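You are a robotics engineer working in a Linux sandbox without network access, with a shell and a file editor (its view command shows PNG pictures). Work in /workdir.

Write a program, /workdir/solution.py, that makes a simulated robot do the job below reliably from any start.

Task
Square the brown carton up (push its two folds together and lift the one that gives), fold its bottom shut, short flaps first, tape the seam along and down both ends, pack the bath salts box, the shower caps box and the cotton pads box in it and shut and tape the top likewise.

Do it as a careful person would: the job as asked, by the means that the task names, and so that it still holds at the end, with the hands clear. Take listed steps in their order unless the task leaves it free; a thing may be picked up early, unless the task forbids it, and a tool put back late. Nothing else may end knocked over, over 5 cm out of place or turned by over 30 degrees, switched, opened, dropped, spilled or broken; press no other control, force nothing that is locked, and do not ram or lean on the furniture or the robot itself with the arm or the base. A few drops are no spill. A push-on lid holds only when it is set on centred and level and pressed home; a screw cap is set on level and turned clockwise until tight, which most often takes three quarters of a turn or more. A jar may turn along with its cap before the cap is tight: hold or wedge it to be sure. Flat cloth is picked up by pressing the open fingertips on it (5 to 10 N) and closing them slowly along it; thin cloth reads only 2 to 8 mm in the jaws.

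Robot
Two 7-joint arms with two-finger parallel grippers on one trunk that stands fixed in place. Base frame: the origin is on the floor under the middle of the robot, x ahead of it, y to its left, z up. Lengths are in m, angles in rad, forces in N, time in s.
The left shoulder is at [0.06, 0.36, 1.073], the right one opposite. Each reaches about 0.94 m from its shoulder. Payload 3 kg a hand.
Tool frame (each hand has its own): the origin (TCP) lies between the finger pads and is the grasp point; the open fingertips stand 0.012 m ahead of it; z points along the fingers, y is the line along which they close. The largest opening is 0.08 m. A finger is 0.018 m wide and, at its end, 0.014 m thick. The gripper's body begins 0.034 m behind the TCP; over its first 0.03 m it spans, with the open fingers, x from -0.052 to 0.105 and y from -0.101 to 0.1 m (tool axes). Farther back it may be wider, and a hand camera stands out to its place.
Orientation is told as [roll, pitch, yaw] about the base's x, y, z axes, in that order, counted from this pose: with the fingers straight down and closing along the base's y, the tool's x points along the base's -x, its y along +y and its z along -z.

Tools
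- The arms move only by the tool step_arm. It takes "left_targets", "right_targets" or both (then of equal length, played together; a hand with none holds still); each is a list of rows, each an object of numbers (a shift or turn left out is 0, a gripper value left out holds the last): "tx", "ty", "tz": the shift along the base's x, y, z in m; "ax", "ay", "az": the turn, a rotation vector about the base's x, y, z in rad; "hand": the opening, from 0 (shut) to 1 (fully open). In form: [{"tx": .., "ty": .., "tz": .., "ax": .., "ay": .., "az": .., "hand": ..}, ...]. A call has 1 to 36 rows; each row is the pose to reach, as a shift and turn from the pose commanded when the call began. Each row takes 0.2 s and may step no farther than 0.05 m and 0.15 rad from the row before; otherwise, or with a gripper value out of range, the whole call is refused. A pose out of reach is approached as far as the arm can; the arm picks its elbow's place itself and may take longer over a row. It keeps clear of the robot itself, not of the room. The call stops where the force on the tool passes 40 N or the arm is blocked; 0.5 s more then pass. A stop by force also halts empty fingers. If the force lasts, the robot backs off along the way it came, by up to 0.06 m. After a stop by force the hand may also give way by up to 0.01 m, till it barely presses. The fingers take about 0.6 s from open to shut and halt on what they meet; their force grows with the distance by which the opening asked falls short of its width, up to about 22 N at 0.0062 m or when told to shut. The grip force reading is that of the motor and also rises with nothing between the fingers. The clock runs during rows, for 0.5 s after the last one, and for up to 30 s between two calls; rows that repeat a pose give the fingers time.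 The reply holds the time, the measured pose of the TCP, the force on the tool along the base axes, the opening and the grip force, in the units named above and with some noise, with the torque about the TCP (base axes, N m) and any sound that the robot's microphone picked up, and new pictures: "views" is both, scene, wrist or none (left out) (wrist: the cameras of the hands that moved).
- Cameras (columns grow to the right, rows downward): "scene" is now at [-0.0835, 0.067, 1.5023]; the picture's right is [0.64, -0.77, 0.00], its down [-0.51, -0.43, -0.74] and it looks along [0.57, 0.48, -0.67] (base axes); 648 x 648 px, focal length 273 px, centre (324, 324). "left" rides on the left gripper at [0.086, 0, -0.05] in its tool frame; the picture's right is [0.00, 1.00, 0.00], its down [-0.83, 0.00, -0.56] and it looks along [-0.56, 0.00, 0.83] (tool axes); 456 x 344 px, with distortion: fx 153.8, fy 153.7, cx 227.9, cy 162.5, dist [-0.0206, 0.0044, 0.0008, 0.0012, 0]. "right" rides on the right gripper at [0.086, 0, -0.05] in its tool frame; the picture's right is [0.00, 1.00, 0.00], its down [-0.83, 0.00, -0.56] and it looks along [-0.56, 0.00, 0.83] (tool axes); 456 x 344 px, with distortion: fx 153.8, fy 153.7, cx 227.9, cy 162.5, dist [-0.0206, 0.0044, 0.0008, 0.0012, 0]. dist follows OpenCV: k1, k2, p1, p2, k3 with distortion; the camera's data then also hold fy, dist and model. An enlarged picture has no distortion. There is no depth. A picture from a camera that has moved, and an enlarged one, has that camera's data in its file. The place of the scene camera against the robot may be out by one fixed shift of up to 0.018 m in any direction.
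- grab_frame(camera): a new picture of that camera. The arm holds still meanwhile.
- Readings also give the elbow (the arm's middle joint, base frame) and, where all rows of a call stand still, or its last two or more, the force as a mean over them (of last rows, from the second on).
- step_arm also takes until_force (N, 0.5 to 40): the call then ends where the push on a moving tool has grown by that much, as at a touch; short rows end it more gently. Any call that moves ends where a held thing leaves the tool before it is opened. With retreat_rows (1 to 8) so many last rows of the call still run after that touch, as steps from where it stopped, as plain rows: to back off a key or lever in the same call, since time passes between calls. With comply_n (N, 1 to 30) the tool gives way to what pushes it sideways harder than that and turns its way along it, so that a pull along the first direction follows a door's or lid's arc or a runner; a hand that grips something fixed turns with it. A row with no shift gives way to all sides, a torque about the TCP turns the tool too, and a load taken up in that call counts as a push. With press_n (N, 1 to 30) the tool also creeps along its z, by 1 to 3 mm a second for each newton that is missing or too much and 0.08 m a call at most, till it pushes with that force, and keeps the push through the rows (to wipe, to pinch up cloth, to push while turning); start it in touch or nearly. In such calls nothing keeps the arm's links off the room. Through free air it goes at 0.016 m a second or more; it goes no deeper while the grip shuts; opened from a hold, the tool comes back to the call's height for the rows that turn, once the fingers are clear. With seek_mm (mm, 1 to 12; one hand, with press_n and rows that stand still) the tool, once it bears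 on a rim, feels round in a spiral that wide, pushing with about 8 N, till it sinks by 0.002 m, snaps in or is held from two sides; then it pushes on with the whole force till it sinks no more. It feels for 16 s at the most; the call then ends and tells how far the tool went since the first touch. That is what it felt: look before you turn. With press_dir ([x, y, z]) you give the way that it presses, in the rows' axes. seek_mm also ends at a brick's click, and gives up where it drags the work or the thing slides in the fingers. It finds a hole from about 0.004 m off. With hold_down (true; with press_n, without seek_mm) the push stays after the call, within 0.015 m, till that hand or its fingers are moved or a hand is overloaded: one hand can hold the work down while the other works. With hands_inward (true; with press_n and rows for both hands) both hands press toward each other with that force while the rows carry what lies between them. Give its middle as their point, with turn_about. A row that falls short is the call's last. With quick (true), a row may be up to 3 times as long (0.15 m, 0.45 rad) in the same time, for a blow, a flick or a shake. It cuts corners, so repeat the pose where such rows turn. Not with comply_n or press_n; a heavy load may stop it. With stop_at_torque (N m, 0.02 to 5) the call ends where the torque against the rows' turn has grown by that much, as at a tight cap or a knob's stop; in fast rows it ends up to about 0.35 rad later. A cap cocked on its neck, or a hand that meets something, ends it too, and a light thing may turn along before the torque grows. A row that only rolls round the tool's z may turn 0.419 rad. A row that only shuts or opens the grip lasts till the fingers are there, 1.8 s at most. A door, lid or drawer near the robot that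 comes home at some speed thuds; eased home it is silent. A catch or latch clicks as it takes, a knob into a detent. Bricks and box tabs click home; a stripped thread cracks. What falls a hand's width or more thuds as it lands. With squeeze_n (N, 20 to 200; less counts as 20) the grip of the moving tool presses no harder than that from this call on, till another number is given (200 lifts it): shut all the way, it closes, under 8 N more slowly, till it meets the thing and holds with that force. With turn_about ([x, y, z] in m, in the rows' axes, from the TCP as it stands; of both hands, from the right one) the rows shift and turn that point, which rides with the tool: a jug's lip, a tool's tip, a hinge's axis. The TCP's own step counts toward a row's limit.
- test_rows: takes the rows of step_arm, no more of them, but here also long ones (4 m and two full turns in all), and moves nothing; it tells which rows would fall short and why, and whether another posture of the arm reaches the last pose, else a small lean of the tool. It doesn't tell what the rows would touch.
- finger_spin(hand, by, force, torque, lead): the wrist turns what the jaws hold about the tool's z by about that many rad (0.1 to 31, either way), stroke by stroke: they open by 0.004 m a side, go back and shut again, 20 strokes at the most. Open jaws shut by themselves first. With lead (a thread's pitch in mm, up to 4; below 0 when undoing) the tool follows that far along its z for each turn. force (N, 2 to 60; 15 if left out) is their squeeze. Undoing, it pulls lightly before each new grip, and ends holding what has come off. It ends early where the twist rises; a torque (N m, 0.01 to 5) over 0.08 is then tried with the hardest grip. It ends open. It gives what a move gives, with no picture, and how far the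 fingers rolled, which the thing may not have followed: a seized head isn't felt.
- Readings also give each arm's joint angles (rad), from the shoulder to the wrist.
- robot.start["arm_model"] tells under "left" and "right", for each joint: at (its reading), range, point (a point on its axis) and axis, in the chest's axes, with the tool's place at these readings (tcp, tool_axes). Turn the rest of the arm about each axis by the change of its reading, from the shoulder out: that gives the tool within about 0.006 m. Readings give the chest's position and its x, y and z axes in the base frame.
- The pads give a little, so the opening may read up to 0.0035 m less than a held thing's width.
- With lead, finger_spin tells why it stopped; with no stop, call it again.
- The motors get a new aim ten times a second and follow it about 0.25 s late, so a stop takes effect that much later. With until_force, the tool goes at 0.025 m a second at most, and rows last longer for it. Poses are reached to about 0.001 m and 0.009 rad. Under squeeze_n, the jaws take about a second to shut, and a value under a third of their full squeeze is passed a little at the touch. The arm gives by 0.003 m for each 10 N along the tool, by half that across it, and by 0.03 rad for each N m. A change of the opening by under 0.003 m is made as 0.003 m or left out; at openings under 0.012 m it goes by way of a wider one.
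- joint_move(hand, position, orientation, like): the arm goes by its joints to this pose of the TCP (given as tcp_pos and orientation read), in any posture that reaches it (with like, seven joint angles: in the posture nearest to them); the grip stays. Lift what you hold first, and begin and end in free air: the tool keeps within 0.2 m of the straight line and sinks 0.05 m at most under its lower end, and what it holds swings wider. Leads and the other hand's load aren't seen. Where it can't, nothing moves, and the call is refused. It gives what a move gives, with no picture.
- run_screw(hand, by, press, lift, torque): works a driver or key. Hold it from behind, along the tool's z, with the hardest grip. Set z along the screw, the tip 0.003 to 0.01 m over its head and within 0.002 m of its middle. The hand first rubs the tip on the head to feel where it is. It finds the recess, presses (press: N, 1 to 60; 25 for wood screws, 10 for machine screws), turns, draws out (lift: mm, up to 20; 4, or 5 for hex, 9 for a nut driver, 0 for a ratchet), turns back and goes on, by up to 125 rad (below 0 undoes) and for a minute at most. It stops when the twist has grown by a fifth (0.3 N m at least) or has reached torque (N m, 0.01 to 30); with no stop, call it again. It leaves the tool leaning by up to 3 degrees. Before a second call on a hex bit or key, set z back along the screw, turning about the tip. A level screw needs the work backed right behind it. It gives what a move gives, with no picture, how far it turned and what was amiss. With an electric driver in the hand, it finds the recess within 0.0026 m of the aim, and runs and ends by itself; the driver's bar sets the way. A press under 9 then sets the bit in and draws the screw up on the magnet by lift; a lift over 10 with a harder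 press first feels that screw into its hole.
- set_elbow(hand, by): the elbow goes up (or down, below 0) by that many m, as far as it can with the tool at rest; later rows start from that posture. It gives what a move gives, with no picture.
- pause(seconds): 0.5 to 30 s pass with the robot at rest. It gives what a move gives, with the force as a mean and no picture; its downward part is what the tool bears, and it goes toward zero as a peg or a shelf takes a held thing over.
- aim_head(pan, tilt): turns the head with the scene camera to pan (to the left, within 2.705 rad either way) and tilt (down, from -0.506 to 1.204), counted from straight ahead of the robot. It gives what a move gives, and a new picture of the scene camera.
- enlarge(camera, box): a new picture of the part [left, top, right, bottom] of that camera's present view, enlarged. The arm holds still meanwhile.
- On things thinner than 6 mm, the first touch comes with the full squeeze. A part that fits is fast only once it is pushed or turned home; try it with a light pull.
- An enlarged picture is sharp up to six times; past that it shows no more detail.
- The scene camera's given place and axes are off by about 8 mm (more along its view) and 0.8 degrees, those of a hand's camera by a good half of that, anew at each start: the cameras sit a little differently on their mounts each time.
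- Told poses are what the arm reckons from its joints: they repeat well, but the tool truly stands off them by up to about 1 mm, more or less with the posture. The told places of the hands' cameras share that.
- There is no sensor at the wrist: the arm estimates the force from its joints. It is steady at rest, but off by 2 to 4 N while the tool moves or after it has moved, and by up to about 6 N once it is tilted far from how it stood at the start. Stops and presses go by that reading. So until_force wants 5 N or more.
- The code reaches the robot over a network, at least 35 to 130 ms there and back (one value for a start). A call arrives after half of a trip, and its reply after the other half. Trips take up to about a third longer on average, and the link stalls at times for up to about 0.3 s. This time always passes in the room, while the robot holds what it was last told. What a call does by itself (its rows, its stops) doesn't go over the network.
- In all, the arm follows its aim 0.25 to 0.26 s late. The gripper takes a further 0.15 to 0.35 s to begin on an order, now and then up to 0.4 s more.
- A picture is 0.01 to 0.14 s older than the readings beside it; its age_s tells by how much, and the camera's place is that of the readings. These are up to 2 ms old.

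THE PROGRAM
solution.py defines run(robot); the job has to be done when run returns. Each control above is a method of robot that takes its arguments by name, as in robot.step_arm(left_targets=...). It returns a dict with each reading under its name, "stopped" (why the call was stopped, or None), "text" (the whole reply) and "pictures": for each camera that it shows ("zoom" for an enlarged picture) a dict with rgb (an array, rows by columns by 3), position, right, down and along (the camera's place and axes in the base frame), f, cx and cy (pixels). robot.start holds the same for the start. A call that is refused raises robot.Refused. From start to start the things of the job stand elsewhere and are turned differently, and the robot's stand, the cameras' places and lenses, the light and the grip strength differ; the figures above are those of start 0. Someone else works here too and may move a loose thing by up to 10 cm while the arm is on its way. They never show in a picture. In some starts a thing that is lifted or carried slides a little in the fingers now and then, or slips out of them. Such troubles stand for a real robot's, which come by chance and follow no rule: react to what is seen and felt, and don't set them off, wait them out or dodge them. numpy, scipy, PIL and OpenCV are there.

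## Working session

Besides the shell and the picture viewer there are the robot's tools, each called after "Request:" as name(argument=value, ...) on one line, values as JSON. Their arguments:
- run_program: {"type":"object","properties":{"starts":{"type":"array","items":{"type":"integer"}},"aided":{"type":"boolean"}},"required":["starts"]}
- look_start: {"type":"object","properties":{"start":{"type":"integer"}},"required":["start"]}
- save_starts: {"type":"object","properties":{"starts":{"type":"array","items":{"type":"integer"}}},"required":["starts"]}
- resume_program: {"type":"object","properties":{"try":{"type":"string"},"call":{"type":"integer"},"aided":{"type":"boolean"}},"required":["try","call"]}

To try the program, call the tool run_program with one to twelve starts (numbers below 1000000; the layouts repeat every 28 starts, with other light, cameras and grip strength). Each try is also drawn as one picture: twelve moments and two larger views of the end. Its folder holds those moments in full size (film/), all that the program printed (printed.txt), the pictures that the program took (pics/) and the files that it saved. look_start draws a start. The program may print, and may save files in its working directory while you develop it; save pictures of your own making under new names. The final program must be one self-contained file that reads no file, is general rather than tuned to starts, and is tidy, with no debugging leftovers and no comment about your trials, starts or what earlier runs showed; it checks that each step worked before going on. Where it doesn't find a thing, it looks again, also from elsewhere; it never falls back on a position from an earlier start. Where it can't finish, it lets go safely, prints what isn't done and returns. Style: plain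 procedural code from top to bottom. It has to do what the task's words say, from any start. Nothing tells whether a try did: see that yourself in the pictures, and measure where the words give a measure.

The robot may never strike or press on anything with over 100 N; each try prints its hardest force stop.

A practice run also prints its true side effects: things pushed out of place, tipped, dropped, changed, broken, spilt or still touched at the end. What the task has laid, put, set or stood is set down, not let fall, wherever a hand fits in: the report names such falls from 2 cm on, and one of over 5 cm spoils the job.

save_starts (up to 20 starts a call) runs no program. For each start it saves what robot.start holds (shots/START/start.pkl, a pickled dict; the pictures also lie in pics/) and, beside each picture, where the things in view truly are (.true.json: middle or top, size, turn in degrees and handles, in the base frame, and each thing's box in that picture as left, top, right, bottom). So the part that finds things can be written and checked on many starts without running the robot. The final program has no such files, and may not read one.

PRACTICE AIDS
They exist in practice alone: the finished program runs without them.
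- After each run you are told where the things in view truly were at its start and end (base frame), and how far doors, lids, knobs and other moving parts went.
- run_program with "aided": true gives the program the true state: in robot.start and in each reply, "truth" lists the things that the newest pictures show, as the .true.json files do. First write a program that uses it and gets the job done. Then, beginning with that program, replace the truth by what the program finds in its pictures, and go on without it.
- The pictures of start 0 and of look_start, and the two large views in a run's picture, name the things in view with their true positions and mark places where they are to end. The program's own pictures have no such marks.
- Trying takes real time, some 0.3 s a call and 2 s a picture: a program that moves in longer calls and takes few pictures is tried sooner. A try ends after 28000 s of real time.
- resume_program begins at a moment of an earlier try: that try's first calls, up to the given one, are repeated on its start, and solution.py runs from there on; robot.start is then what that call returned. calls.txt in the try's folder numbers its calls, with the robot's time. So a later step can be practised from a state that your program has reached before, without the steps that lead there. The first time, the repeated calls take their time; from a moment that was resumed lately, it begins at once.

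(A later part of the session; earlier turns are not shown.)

```bash
cd /workdir; for s in 14 4 15 27; do echo "-- $s"; grep -v "touch$" runs/044_start$s/log.txt | cut -c1-200 | tail -9; done
```

```text
-- 14
   [276] heard: rip
   [278] heard: rip
   [281] heard: rip, rip, rip, rip
   [284] heard: rip, rip
   [286] heard: rip
   [287] heard: rip, rip
   [288] heard: snap
299 CARTON (637,1) 1 q0.94 [-2. 91. 91. 91. 86.] err(4,1) -0.1 w93 b:89,88,90,90 t:89,88,90,90
== END @299 t664 w93 b:89,88,90,90 t:89,88,90,90
-- 4
64 cotton (659,-80) 169 q0.83 err(1,-1) 0.0 z0.0
74 cotton (817,197) 172 q0.76 err(2,1) 0.4 z0.0
== 4 slide the flat carton to the spot @74 t107
76 carton (647,-400) 66 q0.93 err(2,-1) 0.9 z0.0
82 carton (616,-160) 66 q0.93 err(2,-2) 1.1 z0.0
88 carton (616,-157) 82 q0.93 err(2,0) 0.6 z0.0
== 5 square the carton up @88 t138
   [99] stopped in row 2 (right hand): the force on the tool passed its limit at 45 N
FAIL @99 Trouble('stopped in row 2 (right hand): the force on the tool passed its limit at 45 N (the readings are from after the stop); the commanded pose is now the measured one') [('square_up', 707)
-- 15
28 shower (695,49) 38 q0.67 err(4,0) -0.5 z-0.6
30 cotton (872,-5) 110 q0.75 err(5,1) 0.3 z-0.6
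32 shower (694,49) 38 q0.67 err(3,0) -0.9 z-0.6
42 shower (670,403) 1 q0.65 err(4,2) 1.1 z-0.6
44 bath s (761,216) 43 q0.71 err(4,1) -0.1 z-0.6
54 bath s (709,302) 1 q0.63 err(3,2) 0.9 z-0.6
62 cotton (925,62) 109 q0.74 err(5,1) -0.1 z-0.6
   [63] left hand out of reach, approached as far as the arm can: row 14 (row 14: the arm is stretched; short by 0.007 m and 0.0 rad)
FAIL @63 Trouble('a pose is out of reach') [('make_room', 632), ('draw_nearer', 578), ('move_one', 197), ('move', 182)] w178 b:0,0,0,0 t:0,-,0,0 [0.3, 1.477, 0.106, 0.476, -0.14, 0.497, 0.04] [0.276, 
-- 27
42 cotton (450,536) 16 q0.74 err(1,1) 1.4 z0.3
44 bath s (532,281) 96 q0.61 err(1,0) 1.1 z0.3
54 bath s (451,649) 17 q0.61 err(1,-1) 2.5 z0.3
== 4 slide the flat carton to the spot @54 t69
56 carton (639,53) 105 q0.94 err(2,1) 0.5 z0.3
62 carton (628,95) 106 q0.93 err(2,0) 0.8 z0.3
== 5 square the carton up @62 t85
   [74] stopped in row 5 (right hand): the force on the tool passed its limit at 54 N
FAIL @74 Trouble('stopped in row 5 (right hand): the force on the tool passed its limit at 54 N (the readings are from after the stop); the commanded pose is now the measured one') [('square_up', 707)
```

```bash
cd /workdir && ls && wc -l src/*.py
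```

```text
dev.py
dry.py
dry2.py
ed.py
exp_close.py
exp_flip.py
exp_overfold.py
exp_pack.py
exp_tape1.py
exp_tape2.py
exp_tip.py
exp_top.py
ik.py
kin.py
last.sh
lib0.py
lib1.py
mk.sh
mont.py
pics
plan.py
rect.py
runs
shots
solution.py
src
start0
survey.py
  212 src/a_base.py
  247 src/b_vision.py
  203 src/c_front.py
  190 src/d_carton.py
  115 src/e_tape.py
   62 src/f_pack.py
   25 src/z_run.py
 1054 total
```

```bash
cd /workdir && cat src/a_base.py src/d_carton.py
```

```text
"""Set up a flat carton, tape its bottom, pack three boxes into it, then shut and tape its top.

Lengths are in metres, angles in degrees, poses are 4 x 4 matrices in the base frame.
Things are found by fitting their known shapes to their colours in the scene camera,
which is first calibrated on the two hands. The table's height is found by touch.
"""
import itertools
from types import SimpleNamespace

import cv2
import numpy as np
from scipy.optimize import least_squares, minimize
from scipy.spatial.transform import Rotation

X, Y, Z = np.eye(3)
CUBE = np.array(list(itertools.product((-0.5, 0.5), repeat=3)))

# The robot.
SIDE = {"left": 1, "right": -1}
DOWN = np.diag([-1.0, 1.0, -1.0, 1.0])      # fingers down, hand camera toward the robot
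TIP = 0.012                                 # fingertips ahead of the TCP
FINGER = 0.009                              # half a finger's width
JAWS = 0.08                                 # largest opening
REACH = 0.775                               # from a shoulder, with the fingers down
MARK = (0.0922, 0.0, -0.0659)               # middle of the hand camera's black housing
MARK_SIZE, MARK_TILT = 0.024, -34.2

# The carton. Its frame lies on the table, with x along the long walls.
LONG, SHORT, FLAP, CARD = 0.21, 0.14, 0.071, 0.004
BLANK = np.array([LONG + SHORT, 0.238, 0.013])     # folded flat
RIM = {"bottom": 0.167, "top": 0.098}       # height of the long flaps' hinges with that end up

# The boxes.
BOXES = {
    "bath salts box": (0.085, 0.05, 0.05),
    "shower caps box": (0.09, 0.052, 0.032),
    "cotton pads box": (0.08, 0.054, 0.054),
}

# The tape gun. Its frame lies in its middle, with x toward the nose and z up as it lies.
GUN_HEIGHT = 0.0295
ROLL, ROLL_RADIUS = np.array([0.037, 0.009, 0.0]), 0.054
ROLLER, ROLLER_RADIUS = np.array([0.141, -0.05, 0.0]), 0.0125
HANDLE, HANDLE_SIZE = np.array([-0.0887, -0.016, 0.002]), (0.1274, 0.018, 0.029)
GUN_GRASP = np.array([[-1, 0, 0, -0.026], [0, 1, 0, -0.016], [0, 0, -1, -0.004], [0, 0, 0, 1]])
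TAPE = 0.048

# Tints as (log red/green, log blue/green), counted from the table's own.
TINTS = {
    "table": (0.0, 0.0),
    "white": (0.14, 0.16),
    "carton": (0.35, -0.16),
    "bath salts box": (0.27, 0.58),
    "shower caps box": (-0.6, 0.16),
    "cotton pads box": (0.48, 0.26),
    "tape gun": (1.15, 0.04),
    "tape": (0.59, -0.65),
}

job = SimpleNamespace()                     # the robot, and what has been measured so far


class Trouble(Exception):
    """A step did not work."""


# ---------------------------------------------------------------- geometry

def sin(angle):
    return np.sin(np.radians(angle))


def cos(angle):
    return np.cos(np.radians(angle))


def wrap(angle, period=360):
    return (angle + period / 2) % period - period / 2


def rigid(point, rotation):
    pose = np.eye(4)
    pose[:3, :3], pose[:3, 3] = rotation, point
    return pose


def shift(x=0.0, y=0.0, z=0.0):
    return rigid((x, y, z), np.eye(3))


def turn(axis, angle):
    return rigid((0, 0, 0), Rotation.from_rotvec(np.multiply(axis, angle), degrees=True).as_matrix())


def level(x, y, z, yaw):
    return shift(x, y, z) @ turn(Z, yaw)


def inverse(pose):
    return np.linalg.inv(pose)


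def apply(pose, points):
    return np.asarray(points, float) @ pose[:3, :3].T + pose[:3, 3]


def heading(pose):
    return np.degrees(np.arctan2(pose[1, 0], pose[0, 0]))


def change(start, end):
    """The shift and the rotation vector (rad) that lead from one pose to another."""
    return end[:3, 3] - start[:3, 3], Rotation.from_matrix(end[:3, :3] @ start[:3, :3].T).as_rotvec()


def between(start, end, part):
    way, swing = change(start, end)
    return rigid(start[:3, 3] + way * part, Rotation.from_rotvec(swing * part).as_matrix() @ start[:3, :3])


def raised(pose, height):
    return shift(z=height) @ pose


def tips(x, y, z, yaw=0.0, lean=0.0):
    """The tool's pose with its fingertips at a point; a positive lean lowers the hand camera."""
    return level(x, y, z, yaw) @ turn(Y, -lean) @ DOWN @ shift(z=-TIP)


def from_shoulder(hand, points):
    return np.asarray(points)[..., :2] - (0.06, 0.36 * SIDE[hand])


def stretch(hand, points):
    return np.linalg.norm(from_shoulder(hand, points), axis=-1)


# ---------------------------------------------------------------- motion

def call(control, **arguments):
    try:
        reply = getattr(job.robot, control)(**arguments)
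    except job.robot.Refused as refusal:
        raise Trouble(f"{control} was refused: {refusal}") from refusal
    if "left_tcp_pos" in reply:
        job.reading = reply
    job.heard += " ".join(line for line in reply["text"].splitlines() if line.startswith("heard"))
    return reply


def measured(hand):
    rotation = Rotation.from_euler("xyz", job.reading[hand + "_orientation"]).as_matrix()
    return rigid(job.reading[hand + "_tcp_pos"], rotation) @ DOWN


def opening(hand):
    return job.reading[hand + "_opening"]


def move(left=None, right=None, jaws=None, step=0.04, swing=0.13, **options):
    """Lead one hand or both through poses, in step. Tells whether a touch ended the move.

    step (m) and swing (rad) are the most that one row may cover.
    """
    ways = {hand: [job.aim[hand], *np.reshape(way, (-1, 4, 4))]
            for hand, way in zip(SIDE, (left, right)) if way is not None}
    poses = []
    for leg in range(max(len(way) for way in ways.values()) - 1):
        legs = {hand: (way + way[-1:] * (leg + 1))[leg:leg + 2] for hand, way in ways.items()}
        sizes = np.linalg.norm([change(*ends) for ends in legs.values()], axis=2) / (step, swing)
        count = max(1, int(np.ceil(sizes.max() - 1e-6)))
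        poses += [{hand: between(*ends, (i + 1) / count) for hand, ends in legs.items()} for i in range(count)]
    for first in range(0, len(poses), 36):
        part = poses[first:first + 36]
        targets = {hand + "_targets": [row(job.aim[hand], pose[hand], jaws) for pose in part] for hand in ways}
        reply = call("step_arm", **targets, **options)
        job.aim.update(part[-1])
        if reply["stopped"] or "out of reach" in reply["text"]:
            job.aim.update({hand: measured(hand) for hand in ways})
            if "as much as was asked" in (reply["stopped"] or ""):
                return True
            raise Trouble(reply["stopped"] or "a pose is out of reach")
    return False


def row(start, end, jaws):
    values = dict(zip(("tx", "ty", "tz", "ax", "ay", "az"), np.concatenate(change(start, end)).tolist()))
    return values if jaws is None else {**values, "hand": float(jaws)}


def move_both(pairs, **options):
    """Lead both hands through (left, right) pairs of poses."""
    return move(*zip(*pairs), **options)


def move_one(hand, way, **options):
    return move(**{hand: way}, **options)


def set_jaws(hand, jaws, **options):
    move_one(hand, job.aim[hand], jaws=jaws, **options)


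def stand_aside(hands=tuple(SIDE), **options):
    """Take the hands up and out of the scene camera's view of the work."""
    ways = {}
    for hand in hands:
        rest = job.spot @ tips(-0.13, 0.38 * SIDE[hand], 0.34)
        ways[hand] = [raised(job.aim[hand], max(0.0, job.table + 0.27 - job.aim[hand][2, 3])), rest]
    move(**ways, **options)


# ---------------------------------------------------------------- setting the carton up

def at_fixed_fold(push, lean=0):
    """The left hand, its fingertips on the table against the fold that stays down."""
    height = 0.0025 + 2 * FINGER * sin(lean)
    return job.carton @ tips(push - LONG / 2, 0, height, 180, -lean) @ shift(-FINGER)


def at_rising_fold(angle, push, press=0.0, lean=0, depth=0.0):
    """The right hand at the fold that gives, which lies `depth` behind its fingertips."""
    x, z = LONG / 2 + SHORT * cos(angle) - push, 0.003 + SHORT * sin(angle) - press
    return job.carton @ tips(x, 0, z, 180, lean) @ shift(FINGER, 0, depth)


def over_square(angle):
    """The right hand with the risen fold in its palm."""
    push, press = np.interp(angle, (95, 110), (0.003, 0)), np.interp(angle, (95, 110, 130), (0.01, 0.005, 0.002))
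    return at_rising_fold(angle, push, press, np.interp(angle, (60, 95, 150), (20, -10, -60)), 0.049)


def open_blank():
    """Push the two folds together and lift the one that gives until the carton stands open."""
    beside = [at_fixed_fold(-0.012), at_rising_fold(0, -0.012)]
    move_both([[raised(pose, height) for pose in beside] for height in (0.15, 0.02)], jaws=0.4)
    if move_both([beside], step=0.005, until_force=8):
        return False
    move(at_fixed_fold(0), at_rising_fold(0, 0), step=0.006)
    move(at_fixed_fold(0.013), at_rising_fold(0, 0.013, -0.0025), step=0.003)
    if min(np.linalg.norm(job.reading[hand + "_force"][:2]) for hand in SIDE) < 10:
        return False
    # Angle of the wall; push and downward press; lean and depth of the right hand; lean of the left.
    for angle, push, press, lean, depth, left_lean in (
            (6, 0.013, 0, 0, 0.005, 0), (12, 0.011, 0, 0, 0.005, 0), (20, 0.007, 0, 5, 0.005, 0),
            (30, 0.003, 0, 25, 0.008, 5), (35, 0.002, 0, 35, 0.027, 10), (40, 0.002, 0, 35, 0.048, 15),
            (60, 0.003, 0, 20, 0.049, 35), (78, 0.003, 0.008, 8, 0.049, 50)):
        move(at_fixed_fold(push, left_lean), at_rising_fold(angle, push, press, lean, depth), step=0.008)
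    move(at_fixed_fold(-0.03, 50), over_square(95), step=0.008)
    move([raised(at_fixed_fold(-0.08, 50), 0.06), raised(at_fixed_fold(-0.24, 20), 0.2)])
    return True


def square_up():
    """Open the carton and fold it well past square, so that it springs back to square."""
    for _ in range(3):
        if open_blank():
            break
        stand_aside()
        centre_blank()
    else:
        raise Trouble("the carton's folds cannot be taken")
    move(right=[over_square(angle) for angle in range(99, 125, 5)])
    call("pause", seconds=4)
    move(right=[raised(over_square(angle), lift) for angle, lift in ((115, 0.005), (100, 0.02), (80, 0.03), (60, 0.08))],
         step=0.015)
    stand_aside()
    job.carton, (job.opened,) = find_tube(job.carton, 85)
    if abs(job.opened - 90) > 15:
        raise Trouble("the carton does not stay square")


def clamp(middle, half, roll, droop=0):
    """Both hands pointing at each other, their fingertips `half` to either side of a pose."""
    return [middle @ shift(y=side * half) @ turn(Y, roll) @ tips(0, 0, 0, 90 * side, droop - 90) for side in (1, -1)]


def stand_up():
    """Take the carton between both hands and tip it onto its open top flaps."""
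    above_middle, half = 0.042, LONG / 2 - 0.003
    height = SHORT / 2 + CARD + above_middle
    start = job.carton @ level(height * cos(job.opened), 0, height, 90)
    end = job.spot @ shift(above_middle, 0, BLANK[1] / 2)
    move_both([clamp(raised(start, 0.12), 0.2, -90), clamp(raised(start, 0.06), 0.135, -90)], jaws=0.35)
    move_both([clamp(start, 0.125, -90)], step=0.02)
    move_both([clamp(start, half, -90)], step=0.006)
    way = []
    for angle in range(0, 91, 15):
        middle = between(start, end, angle / 90)
        middle[2, 3] = job.table + 0.015 + height * cos(angle) + BLANK[1] / 2 * sin(angle)
        way.append(clamp(middle, half, angle - 90))
    move_both(way, step=0.02, swing=0.1)
    move_both([clamp(end, half, 0)], step=0.005, until_force=8)
    move_both([clamp(end, 0.125, 0), clamp(raised(end, 0.04), 0.2, 0)], step=0.02)
    stand_aside()
    job.carton = find_carton(crosswise(), "bottom")[0]


# ---------------------------------------------------------------- folding flaps

def turning_hand():
    return nearer_hand(job.spot[:3, 3])


def crosswise():
    """The carton's pose with one end toward each hand."""
    return job.spot @ turn(Z, -90 * SIDE[turning_hand()])


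def lengthwise():
    """The carton's pose with its seam running away, turned so that the taping arm reaches both ends."""
    def awkward(yaw):
        far, near = stretch("right", apply(job.spot @ turn(Z, yaw), [(0.16, -0.21, 0), (-0.29, -0.21, 0)]))
        return max(0, far - 0.765) + max(0, 0.29 - near), abs(yaw)

    return job.spot @ turn(Z, min(range(-25, 26), key=awkward))


def swivel(end, goal):
    """Take an upright long flap and slide the carton round by it."""
    hand = turning_hand()
    grasp = tips(0, SIDE[hand] * (SHORT + CARD) / 2, RIM[end] + 0.043)
    move_one(hand, [raised(job.carton @ grasp, height) for height in (0.1, 0.04)], jaws=0.6)
    if move_one(hand, job.carton @ grasp, step=0.005, until_force=8):
        raise Trouble("the long flap does not stand upright")
    set_jaws(hand, 0, squeeze_n=200)
    move_one(hand, [between(job.carton, goal, part) @ grasp for part in np.linspace(0, 1, 7)], swing=0.1)
    set_jaws(hand, 0.5)
    move_one(hand, raised(goal @ grasp, 0.08))
    stand_aside([hand])


def fold_short_flaps(end):
    """Fold both short flaps in at once, past flat, and hold them until their creases have set."""
    if end == "top":
        swivel(end, crosswise())
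        job.carton = find_carton(crosswise(), end)[0]
    side = SIDE[turning_hand()]
    hinges = job.carton @ level(0, 0, RIM[end] - CARD, 90 * side)
    deepest = (-0.036, -0.036) if end == "bottom" else (-0.016, -0.006)[::side]     # the boxes leave less room

    def hands(out, left, right):
        return hinges @ tips(0, out, left), hinges @ tips(0, -out, right)

    move_both([hands(0.22, 0.1, 0.1), hands(0.18, 0.05, 0.05)], jaws=1)
    way = [hands(out, z, z) for out, z in ((0.15, 0.05), (0.125, 0.045), (0.122, 0.02), (0.122, 0.002))]
    move_both([*way, hands(0.122, *deepest)], step=0.01)
    call("pause", seconds=10)
    move_both([hands(0.122, 0.1, 0.1)], step=0.02)
    stand_aside()
    job.carton, short, _ = find_carton(job.carton, end, short=70)
    if min(short) < 35:
        raise Trouble("a short flap is not folded")
    swivel(end, lengthwise())
    job.carton = find_carton(lengthwise(), end, short=70)[0]


def at_long_flap(end, hand, angle, lean, radius=None):
    """A hand with its fingertips on the outside of its long flap, which leans inward by an angle."""
    side = SIDE[hand]
    radius = radius or np.interp(angle, (30, 80), (0.045, 0.034))
    gap = CARD / 2 + FINGER * abs(cos(angle + lean))
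    out = (SHORT + CARD) / 2 - radius * sin(angle) + gap * cos(angle)
    return job.carton @ tips(0, side * out, RIM[end] + radius * cos(angle) + gap * sin(angle), -90 * side, lean)


def outward(hand, pose, out, up):
    return shift(*job.carton[:3, 1] * SIDE[hand] * out) @ raised(pose, up)


def reach_long_flaps(end, hands, angle, lean):
    ready = {hand: at_long_flap(end, hand, angle, lean) for hand in hands}
    move(**{hand: [outward(hand, pose, 0.05, 0.07), pose] for hand, pose in ready.items()}, jaws=1)


def push_long_flaps(end, hands, leans):
    move(**{hand: [at_long_flap(end, hand, angle, np.interp(angle, (0, 55), leans)) for angle in range(8, 97, 11)]
            for hand in hands}, step=0.006)


def fold_long_flaps(end):
    """Fold the long flaps over the short ones. At the top these spring up, so a hand holds them down."""
    if end == "bottom":
        reach_long_flaps(end, SIDE, -20, 15)
        push_long_flaps(end, SIDE, (15, 30))
    else:
        over, on = (job.carton @ tips(x, 0.035, RIM[end] + z, -90) for x, z in ((0.006, 0.051), (-0.002, -0.012)))
        reach_long_flaps(end, ["right"], -25, 20)
        move([raised(over, 0.07), over], jaws=1)
        move(on, step=0.01)
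        push_long_flaps(end, ["right"], (20, 45))
        move(raised(on, 0.11))
        reach_long_flaps(end, ["left"], -25, 20)
        push_long_flaps(end, ["left"], (20, 45))
    call("pause", seconds=6)
    move(**{hand: outward(hand, job.aim[hand], 0.06, 0.1) for hand in SIDE}, step=0.02)
    stand_aside()
    job.carton, _, long = find_carton(job.carton, end, short=80, long=50)
    if min(long) < 30:
        raise Trouble("a long flap is not folded")
```

```bash
cd /workdir && cat src/b_vision.py src/c_front.py
```

```text
# ---------------------------------------------------------------- vision

def corrected(picture, error):
    """The picture with its camera shifted by error[:3] and turned by error[3:] (rad)."""
    rotation = Rotation.from_rotvec(error[3:])
    axes = {axis: rotation.apply(picture[axis]) for axis in ("right", "down", "along")}
    return {**picture, **axes, "position": picture["position"] + error[:3]}


def project(picture, points):
    rays = np.asarray(points) - picture["position"]
    flat = np.stack([rays @ picture["right"], rays @ picture["down"]], -1) / (rays @ picture["along"])[..., None]
    return flat * picture["f"] + (picture["cx"], picture["cy"])


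def look_round():
    job.overview = corrected(call("grab_frame", camera="scene")["pictures"]["scene"], job.camera_error)
    return job.overview


def look_at(point, radius):
    """An enlarged picture of what lies within a radius of a point."""
    scene = job.overview
    depth = (point - scene["position"]) @ scene["along"]
    half = max(54.0, radius * scene["f"] / depth)
    middle = np.clip(project(scene, point), half, len(scene["rgb"]) - half)
    box = np.concatenate([middle - half, middle + half]).tolist()
    return corrected(call("enlarge", camera="scene", box=box)["pictures"]["zoom"], job.camera_error)


def sample(picture, values, points):
    """What a map of the picture's size holds where a grid of points appears."""
    pixels = (project(picture, points) - 0.5).astype(np.float32)
    return cv2.remap(values, pixels, None, cv2.INTER_LINEAR)


def tint(picture):
    logs = np.log(cv2.GaussianBlur(picture["rgb"].astype(np.float32), (0, 0), 1.0) + 3)
    return logs[..., ::2] - logs[..., 1:2]


def evidence(picture, *names, others=0.0):
    """A map that is 1 on the named things' colours, -1 on the table's and `others` elsewhere."""
    distances = np.linalg.norm((tint(picture) - job.table_tint)[:, :, None] - list(TINTS.values()), axis=3)
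    named = np.isin(list(TINTS), names)[distances.argmin(2)]
    return np.float32(np.where(named, 1, np.where(distances[..., 0] < 0.1, -1, others)))


def silhouette(picture, parts):
    """The mask of a shape, which is a list of convex parts given by their corners."""
    mask = np.zeros(picture["rgb"].shape[:2], np.uint8)
    for part in parts:
        corners = np.round((project(picture, part) - 0.5) * 16).astype(np.int32)
        cv2.fillConvexPoly(mask, cv2.convexHull(corners), 1, shift=4)
    return mask


def fit(picture, signs, shape, guess, spread):
    """The values near a guess for which shape(*values) covers the most evidence, and its mean there."""
    def misfit(steps):
        mask = silhouette(picture, shape(*(guess + steps * spread)))
        return 2 * steps @ steps - cv2.mean(signs, mask)[0] * cv2.countNonZero(mask)

    steps = np.zeros(len(guess))
    for size in (1.0, -1.0, 0.5, -0.2):
        simplex = np.vstack([steps, steps + size * np.eye(len(steps))])
        options = {"initial_simplex": simplex, "xatol": 0.02, "fatol": 5, "maxfev": 60 * len(steps)}
        steps = minimize(misfit, steps, method="Nelder-Mead", options=options).x
    values = guess + steps * spread
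    return values, cv2.mean(signs, silhouette(picture, shape(*values)))[0]


def table_grid():
    xs, ys = np.meshgrid(np.arange(0.25, 1.15, 0.005), np.arange(-1.0, 1.0, 0.005), indexing="ij")
    return np.dstack([xs, ys, np.full_like(xs, job.table)])


def map_table():
    """Find the table's tint, and for each point of the grid how far it lies inside the table's edge."""
    picture = look_round()
    tints = sample(picture, tint(picture), table_grid())
    middle = tints[40:130, 60:340].reshape(-1, 2)
    green = -middle.sum(1)
    low, high = np.percentile(green, (70, 90))
    job.table_tint = np.median(middle[(green >= low) & (green <= high)], axis=0)
    top = np.uint8(np.linalg.norm(cv2.blur(tints, (3, 3)) - job.table_tint, axis=2) < 0.08)
    top = cv2.morphologyEx(top, cv2.MORPH_OPEN, np.ones((7, 7), np.uint8))
    outlines = cv2.findContours(top, cv2.RETR_EXTERNAL, cv2.CHAIN_APPROX_SIMPLE)[0]
    outlines = [outline for outline in outlines if cv2.contourArea(outline) > 2000]
    if not outlines:
        raise Trouble("the table is not to be seen")
    top = cv2.fillConvexPoly(np.zeros_like(top), cv2.convexHull(np.vstack(outlines)), 1)
    top[4:] &= top[:-4].copy()              # the board's front face looks like more of the top
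    paper = np.uint8(sample(picture, evidence(picture, "white"), table_grid()) > 0.5)
    paper = cv2.morphologyEx(paper * top, cv2.MORPH_OPEN, np.ones((3, 3), np.uint8))
    paper = cv2.morphologyEx(paper, cv2.MORPH_CLOSE, np.ones((5, 5), np.uint8))
    job.top = top.copy()
    for outline in cv2.findContours(paper, cv2.RETR_EXTERNAL, cv2.CHAIN_APPROX_SIMPLE)[0]:
        if cv2.contourArea(outline) > 1000: # the leaflet
            cv2.drawContours(top, [cv2.convexHull(outline)], 0, 0, 11)
            cv2.fillConvexPoly(top, cv2.convexHull(outline), 0)
    job.inside = cv2.distanceTransform(top, cv2.DIST_L2, 5) * 0.005


def spot_colour(name, size):
    """Roughly where on the table the largest patch of a thing's colour lies, as (x, y)."""
    picture = look_round()
    grid = table_grid() + Z * size[2] / 2
    patch = sample(picture, np.maximum(evidence(picture, name), 0), grid) * job.top
    patch = cv2.GaussianBlur(patch, (0, 0), size[1] / 3 / 0.005)
    return grid[np.unravel_index(patch.argmax(), patch.shape)][:2]


def fit_lying(picture, signs, parts, near, yaws):
    """The best pose on the table of a rigid shape anywhere in a picture, and how well it fits."""
    def shape(x, y, yaw):
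        return [apply(level(x, y, job.table, yaw), part) for part in parts]

    def small(image):
        return cv2.resize(np.float32(image), None, fx=0.25, fy=0.25, interpolation=cv2.INTER_AREA)

    origin = np.array([*near, job.table])
    pixels_per_metre = (project(picture, origin + 0.01 * np.array([X, Y])) - project(picture, origin)).T / 0.01
    field, trials = np.pad(small(signs), 60), []
    for yaw in yaws:
        scores = cv2.matchTemplate(field, small(silhouette(picture, shape(*near, yaw))), cv2.TM_CCORR)
        _, score, _, corner = cv2.minMaxLoc(scores)
        trials.append((score, *(near + np.linalg.solve(pixels_per_metre, 4 * (np.array(corner) - 60))), yaw))
    (x, y, yaw), quality = fit(picture, signs, shape, np.array(max(trials)[1:]), (0.008, 0.008, 8))
    return level(x, y, job.table, yaw), quality


def find(name, shapes, size, near=None, period=180, least=0.35):
    """Look for a thing lying on the table, first near a pose where it was seen, then everywhere.

    Gives its pose, the number of the shape that fits best, and the picture.
    """
    for attempt in range(3):
        if attempt == 2:
            clear_view()
        middle = near[:2, 3] if near is not None and attempt == 0 else spot_colour(name, size)
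        picture = look_at(np.array([*middle, job.table]), 0.1 + size[0] / 2)
        signs = evidence(picture, name)
        fits = [fit_lying(picture, signs, parts, middle, range(0, period, 10)) for parts in shapes]
        best = int(np.argmax([quality for _, quality in fits]))
        if fits[best][1] > least:
            return fits[best][0], best, picture
    raise Trouble(f"the {name} is not to be seen")


def block(size):
    return (CUBE + Z / 2) * size


def disc(middle, radius):
    angles = np.arange(0, 360, 15)
    return middle + radius * (np.outer(cos(angles), X) + np.outer(sin(angles), Y))


def find_box(name, near=None):
    return find(name, [[block(BOXES[name])]], BOXES[name], near)[0]


def red_parts():
    """The handle and the hub of the tape gun, in its own frame."""
    return [HANDLE + CUBE * HANDLE_SIZE, disc(ROLL + 0.0247 * Z, 0.037)]


def find_gun(near=None):
    parts = [part + GUN_HEIGHT * Z for part in red_parts()]
    return raised(find("tape gun", [parts], (0.2, 0.12, 0.08), near, 360, 0.7)[0], GUN_HEIGHT)


def find_held_gun():
    """How the tape gun sits in the right hand: it can slide and pivot between the pads."""
    def sitting(along, deeper, pivot):
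        return shift(along, 0, deeper) @ turn(Y, pivot) @ inverse(GUN_GRASP)

    def shape(*slide):
        roll = np.vstack([disc(ROLL + side * TAPE / 2 * Z, ROLL_RADIUS) for side in (1, -1)])
        return [apply(measured("right") @ sitting(*slide), part) for part in (roll, red_parts()[0])]

    picture = look_at(measured("right")[:3, 3], 0.17)
    slide, quality = fit(picture, evidence(picture, "tape gun", "tape"), shape, np.zeros(3), (0.006, 0.006, 4))
    if quality < 0.6:
        raise Trouble("the tape gun does not sit in the hand")
    job.held = sitting(*slide)


def find_blank(near=None):
    """The middle of the flat carton, with x toward the fold that gives: the wide upper panel's side."""
    def shape(x, y, yaw):
        wide, narrow = block((LONG, BLANK[1], CARD)), block((SHORT, BLANK[1] - 2 * CARD, CARD))
        panels = [wide - X * SHORT / 2, narrow + (LONG / 2, 0, CARD / 2),
                  wide + (SHORT / 2, 0, BLANK[2] - CARD), narrow + (-LONG / 2, 0, BLANK[2] / 2)]
        return [apply(level(x, y, job.table, yaw), panel) for panel in panels]

    def slot_contrast(pose):
        along = np.concatenate([np.linspace(-0.11, -0.055, 20), np.linspace(0.055, 0.11, 20)])
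        strip = [[(x + (SHORT - LONG) / 2, y, BLANK[2]) for y in along] for x in np.linspace(-0.01, 0.01, 21)]
        return np.ptp(sample(picture, np.float32(picture["rgb"][..., 0]), apply(pose, strip)).mean(1))

    rough, _, picture = find("carton", [[block(BLANK)]], BLANK, near, least=0.85)
    rough = max((rough, rough @ turn(Z, 180)), key=slot_contrast)
    guess = np.array([*rough[:2, 3], heading(rough)])
    (x, y, yaw), _ = fit(picture, evidence(picture, "carton", others=-0.5), shape, guess, (0.004, 0.004, 2))
    return level(x, y, job.table, yaw)


def find_tube(near, angle):
    """The carton as it lies on a long wall: the middle of that wall, and how far it has opened."""
    def shape(x, y, yaw, opened):
        rise = SHORT * np.array([cos(opened), 0, sin(opened)]) + 2 * CARD * Z
        floor = block((LONG + CARD, BLANK[1], 0))
        return [apply(level(x, y, job.table, yaw), np.vstack([floor, floor + rise]))]

    return fit_carton(shape, near, [angle], [10])


def find_carton(near, end, short=0, long=0):
    """The standing carton: its pose and how far its two short and two long upper flaps lean inward."""
    def shape(x, y, yaw, skew, *flaps):
        pose = level(x, y, job.table, yaw) @ rigid((0, 0, 0), np.column_stack([X, Y + X * sin(skew), Z]))
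        parts = [block((LONG + 2 * CARD, SHORT + 2 * CARD, RIM[end]))]
        for wall, angle in zip((0, 180, 90, -90), flaps):
            out, width, height = (SHORT, LONG, RIM[end]) if wall % 180 else (LONG, SHORT, RIM[end] - CARD)
            hinge = turn(Z, wall) @ shift((out + CARD) / 2, 0, height)
            parts.append(apply(hinge @ turn(Y, -angle), block((CARD, width - CARD, FLAP))))
        return [apply(pose, part) for part in parts]

    pose, angles = fit_carton(shape, near, [0, short, short, long, long], [4, 20, 20, 15, 15])
    return pose, angles[1:3], angles[3:]


def fit_carton(shape, near, angles, spreads):
    for attempt in range(2):
        if attempt:
            clear_view()
        picture = look_at(near[:3, 3] + 0.1 * Z, 0.25)
        guess = np.array([*near[:2, 3], heading(near), *angles])
        signs = evidence(picture, "carton", "tape", others=-0.5)
        values, quality = fit(picture, signs, shape, guess, [0.015, 0.015, 6, *spreads])
        if quality > 0.6:
            return level(*values[:2], job.table, values[2]), values[3:]
    raise Trouble("the carton does not stand as it should")


# ---------------------------------------------------------------- getting ready

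def clear_view():
    """Take both hands far out to the sides."""
    lifted = [raised(job.aim[hand], max(0.0, 1.05 - job.aim[hand][2, 3])) for hand in SIDE]
    move_both([lifted, [tips(0.42, 0.55 * side, 1.1) for side in (1, -1)]])


def find_mark(picture, hand_pose, window):
    """Where a hand camera's black housing shows, within a window of where it should."""
    corners = apply(hand_pose @ shift(*MARK) @ turn(Y, MARK_TILT), CUBE * MARK_SIZE)
    mask = silhouette(picture, [corners])
    left, top, width, height = cv2.boundingRect(mask)
    pattern = np.float32(np.pad(mask[top:top + height, left:left + width], 8))
    pattern = cv2.GaussianBlur(pattern, (0, 0), 2.5) - pattern
    shade = np.pad(np.log(np.float32(picture["rgb"].max(2)) + 8), window + 8, mode="edge")
    shade = shade[top:top + height + 2 * window + 16, left:left + width + 2 * window + 16]
    corner = cv2.minMaxLoc(cv2.matchTemplate(shade, pattern, cv2.TM_CCORR))[3]
    return project(picture, apply(hand_pose, MARK)) + corner - window


def calibrate_camera():
    """Show the scene camera both hands in several places and work out how it truly sits."""
    job.overview = call("aim_head", pan=0.0, tilt=0.8)["pictures"]["scene"]
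    views = []
    for x, y, z, roll in ((0.5, 0.22, 1.1, 0), (0.62, 0.25, 1.0, 45), (0.52, 0.22, 0.92, 30), (0.56, 0.48, 0.95, 30)):
        pair = [shift(x, y * side, z) @ turn(X, -roll * side) @ turn(Z, 60 * side) @ DOWN for side in (1, -1)]
        move_both([pair] * 3, jaws=1)
        for hand in SIDE:
            views.append((look_at(apply(measured(hand), MARK), 0.0), measured(hand)))

    def misses(error):
        return (np.array([project(corrected(view, error), apply(pose, MARK)) for view, pose in views]) - marks).ravel()

    error = np.zeros(6)
    for window in (120, 30, 10):
        marks = [find_mark(corrected(view, error), pose, window) for view, pose in views]
        error = least_squares(misses, error, loss="soft_l1", x_scale=0.001).x
    if np.median(np.abs(misses(error))) > 2:
        raise Trouble("the scene camera does not show the hands clearly")
    job.camera_error = error


def nearer_hand(point):
    return min(SIDE, key=lambda hand: stretch(hand, point))


def feel_table():
    """Touch the middle of the flat carton to learn the table's height."""
    clear_view()
    map_table()
    blank = find_blank()
    for _ in range(3):
        point = blank[:3, 3]
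        hand = nearer_hand(point)
        above = tips(*point)
        move_one(hand, [raised(above, 0.2), raised(above, 0.045)], jaws=0.3)
        if not move_one(hand, raised(above, -0.03), step=0.002, until_force=6):
            raise Trouble("the table is not to be felt")
        job.table = measured(hand)[2, 3] - TIP - BLANK[2]
        clear_view()
        blank = find_blank(blank)
        if np.linalg.norm(blank[:2, 3] - point[:2]) < 0.06:
            return map_table()
    raise Trouble("the carton does not lie still")


def parking(spot, taken):
    """Which points of the table grid can take a box, clear of the work at a spot and of other boxes."""
    grid = table_grid()
    left = apply(inverse(spot), grid)[..., 1]
    free = (left > 0.3) & (left < 0.6) & (job.inside > 0.04) & (stretch("left", grid) < REACH) & (grid[..., 0] > 0.45)
    for point in taken:
        free &= np.linalg.norm(grid - point, axis=2) > 0.11
    return free


def parking_place(spot, taken):
    """The best free place for a box, or None."""
    places = table_grid()[parking(spot, taken)]
    ahead, left, _ = apply(inverse(spot), places).T
    return places[np.argmin(np.abs(ahead + 0.08) + 0.5 * np.abs(left - 0.4))] if len(places) else None


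def choose_spot():
    """Pick the work spot: as straight ahead as the table, the tape gun and room for the boxes allow."""
    job.gun = find_gun()
    outline = apply(job.gun, np.vstack([HANDLE + CUBE * HANDLE_SIZE, disc(ROLL, ROLL_RADIUS)]))
    roomy = table_grid()[job.inside > 0.09]
    for bearing in sorted(range(-16, 17), key=abs):
        ahead, left, _ = apply(turn(Z, -bearing), roomy).T
        distance = max(0.63, ahead[np.abs(left) < 0.005].min(initial=1.0))
        spot = turn(Z, bearing) @ shift(distance, 0, job.table)
        ahead, left, _ = apply(inverse(spot), outline).T
        far_flap, far_box = apply(spot, np.outer((0.072, 0.041), X))
        if stretch(nearer_hand(far_flap), far_flap) > REACH + 0.015 or stretch("left", far_box) > REACH + 0.015:
            continue
        if np.any((np.abs(ahead) < 0.12) & (np.abs(left) < 0.35)):
            continue
        places = []
        while len(places) < len(BOXES) and (place := parking_place(spot, places)) is not None:
            places.append(place)
        if len(places) == len(BOXES):
            job.spot = spot
            return
    raise Trouble("there is no room on the table where both hands reach")


def draw_nearer(name, box):
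    """Press lightly on a box that the left hand cannot grasp and slide it toward that hand."""
    top = box[:3, 3] + Z * BOXES[name][2]
    away = np.append(from_shoulder("left", top), 0) / stretch("left", top)
    start, end = top + 0.008 * away, top - away * (stretch("left", top) - REACH + 0.025)
    hand = nearer_hand(start)
    out = from_shoulder(hand, start)
    lean = np.interp(stretch(hand, start), (0.76, 0.87), (0, 40))
    yaw = np.degrees(np.arctan2(out[1], out[0]))
    start, end = (raised(tips(*point, yaw, lean), FINGER * sin(lean) - 0.003) for point in (start, end))
    move_one(hand, [raised(between(end, start, 0.5), 0.12), raised(start, 0.04)], jaws=0.2)
    if not move_one(hand, raised(start, 0.008), step=0.008, until_force=8):
        move_one(hand, start, step=0.004)
        move_one(hand, end, step=0.012)
    move_one(hand, raised(job.aim[hand], 0.05), step=0.015)
    stand_aside([hand])


def pick_box(name, box, depth, offset=0.0):
    """Lift a box in the left hand, the fingertips `depth` down its sides and `offset` from its middle."""
    _, width, height = BOXES[name]
    for _ in range(4):
        yaw = wrap(heading(box) + 30, 180) - 30
        grasp = level(*box[:3, 3], yaw) @ tips(-offset, 0, height - depth)
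        if stretch("left", grasp[:3, 3]) > REACH + 0.015:
            return False
        move(raised(grasp, 0.11), jaws=(width + 0.018) / JAWS)
        before, box = box, find_box(name, box)
        job.boxes[name] = box
        if np.linalg.norm(box[:3, 3] - before[:3, 3]) > 0.004 or abs(wrap(heading(box) - yaw, 180)) > 6:
            continue
        move(raised(grasp, 0.05), step=0.02)
        if not move(grasp, step=0.005, until_force=8):
            set_jaws("left", 0, squeeze_n=20)
            if abs(opening("left") - width) < 0.006:
                move(raised(grasp, 0.02), step=0.01)
                return True
            set_jaws("left", (width + 0.018) / JAWS)
    raise Trouble(f"the {name} cannot be grasped")


def park_box(name, box, place):
    depth = 0.018
    if pick_box(name, box, depth):
        down = level(*place, heading(job.spot)) @ tips(0, 0, BOXES[name][2] - depth)
        move([raised(job.aim["left"], 0.05), raised(down, 0.07), raised(down, 0.012)], step=0.03)
        move(down, step=0.004, until_force=8)
        set_jaws("left", (BOXES[name][1] + 0.018) / JAWS)
    stand_aside(["left"])


def make_room():
    """Move the boxes that lie in the way, or out of the left hand's reach, to the left of the spot."""
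    job.boxes = {name: find_box(name) for name in BOXES}
    for _ in range(12):
        points = {name: box[:3, 3] for name, box in job.boxes.items()}
        others = {name: [points[other] for other in BOXES if other != name] for name in BOXES}
        astray = [name for name in BOXES if not parking(job.spot, others[name])[
            np.linalg.norm(table_grid() - points[name], axis=2) < 0.01].any()]
        if not astray:
            return
        name = min(astray, key=lambda one: stretch("left", points[one]))
        place = parking_place(job.spot, others[name])
        if stretch("left", points[name]) > REACH + 0.01:
            draw_nearer(name, job.boxes[name])
        elif place is not None:
            park_box(name, job.boxes[name], place)
        job.boxes[name] = find_box(name)
    raise Trouble("the boxes are still in the way")


def centre_blank():
    """Press on the flat carton and slide it to the spot, the fold that gives to the right."""
    goal = job.spot @ level(0, -SHORT / 2, 0, -90)
    blank = find_blank()
    for _ in range(8):
        yaw = wrap(heading(goal) - heading(blank))
        if np.linalg.norm(goal[:3, 3] - blank[:3, 3]) < 0.01 and abs(yaw) < 3:
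            job.carton = blank @ shift(-SHORT / 2)
            return
        yaw = np.clip(yaw, -45, 45)
        start = level(*blank[:3, 3], heading(job.spot) - yaw / 2)
        presses = {hand: tips(0, 0.1 * side, BLANK[2] - 0.006 - 0.001 * side, -90 * side) for hand, side in SIDE.items()}
        if any(stretch(hand, (start @ press)[:3, 3]) > REACH for hand, press in presses.items()):
            yaw, presses = 0, {nearer_hand(blank[:3, 3]): tips(0, 0, BLANK[2] - 0.005)}
        slid = level(*goal[:3, 3], heading(start))
        way = [slid @ turn(Z, yaw * part) for part in np.linspace(0, 1, 6)]
        for poses, step in (([raised(start, 0.15), raised(start, 0.02)], 0.04), ([start], 0.005), (way, 0.015),
                            ([raised(way[-1], 0.03)], 0.01)):
            move(**{hand: [pose @ press for pose in poses] for hand, press in presses.items()}, jaws=0.5, step=step)
        stand_aside()
        blank = find_blank(goal)
    raise Trouble("the flat carton does not slide to the work spot")
```

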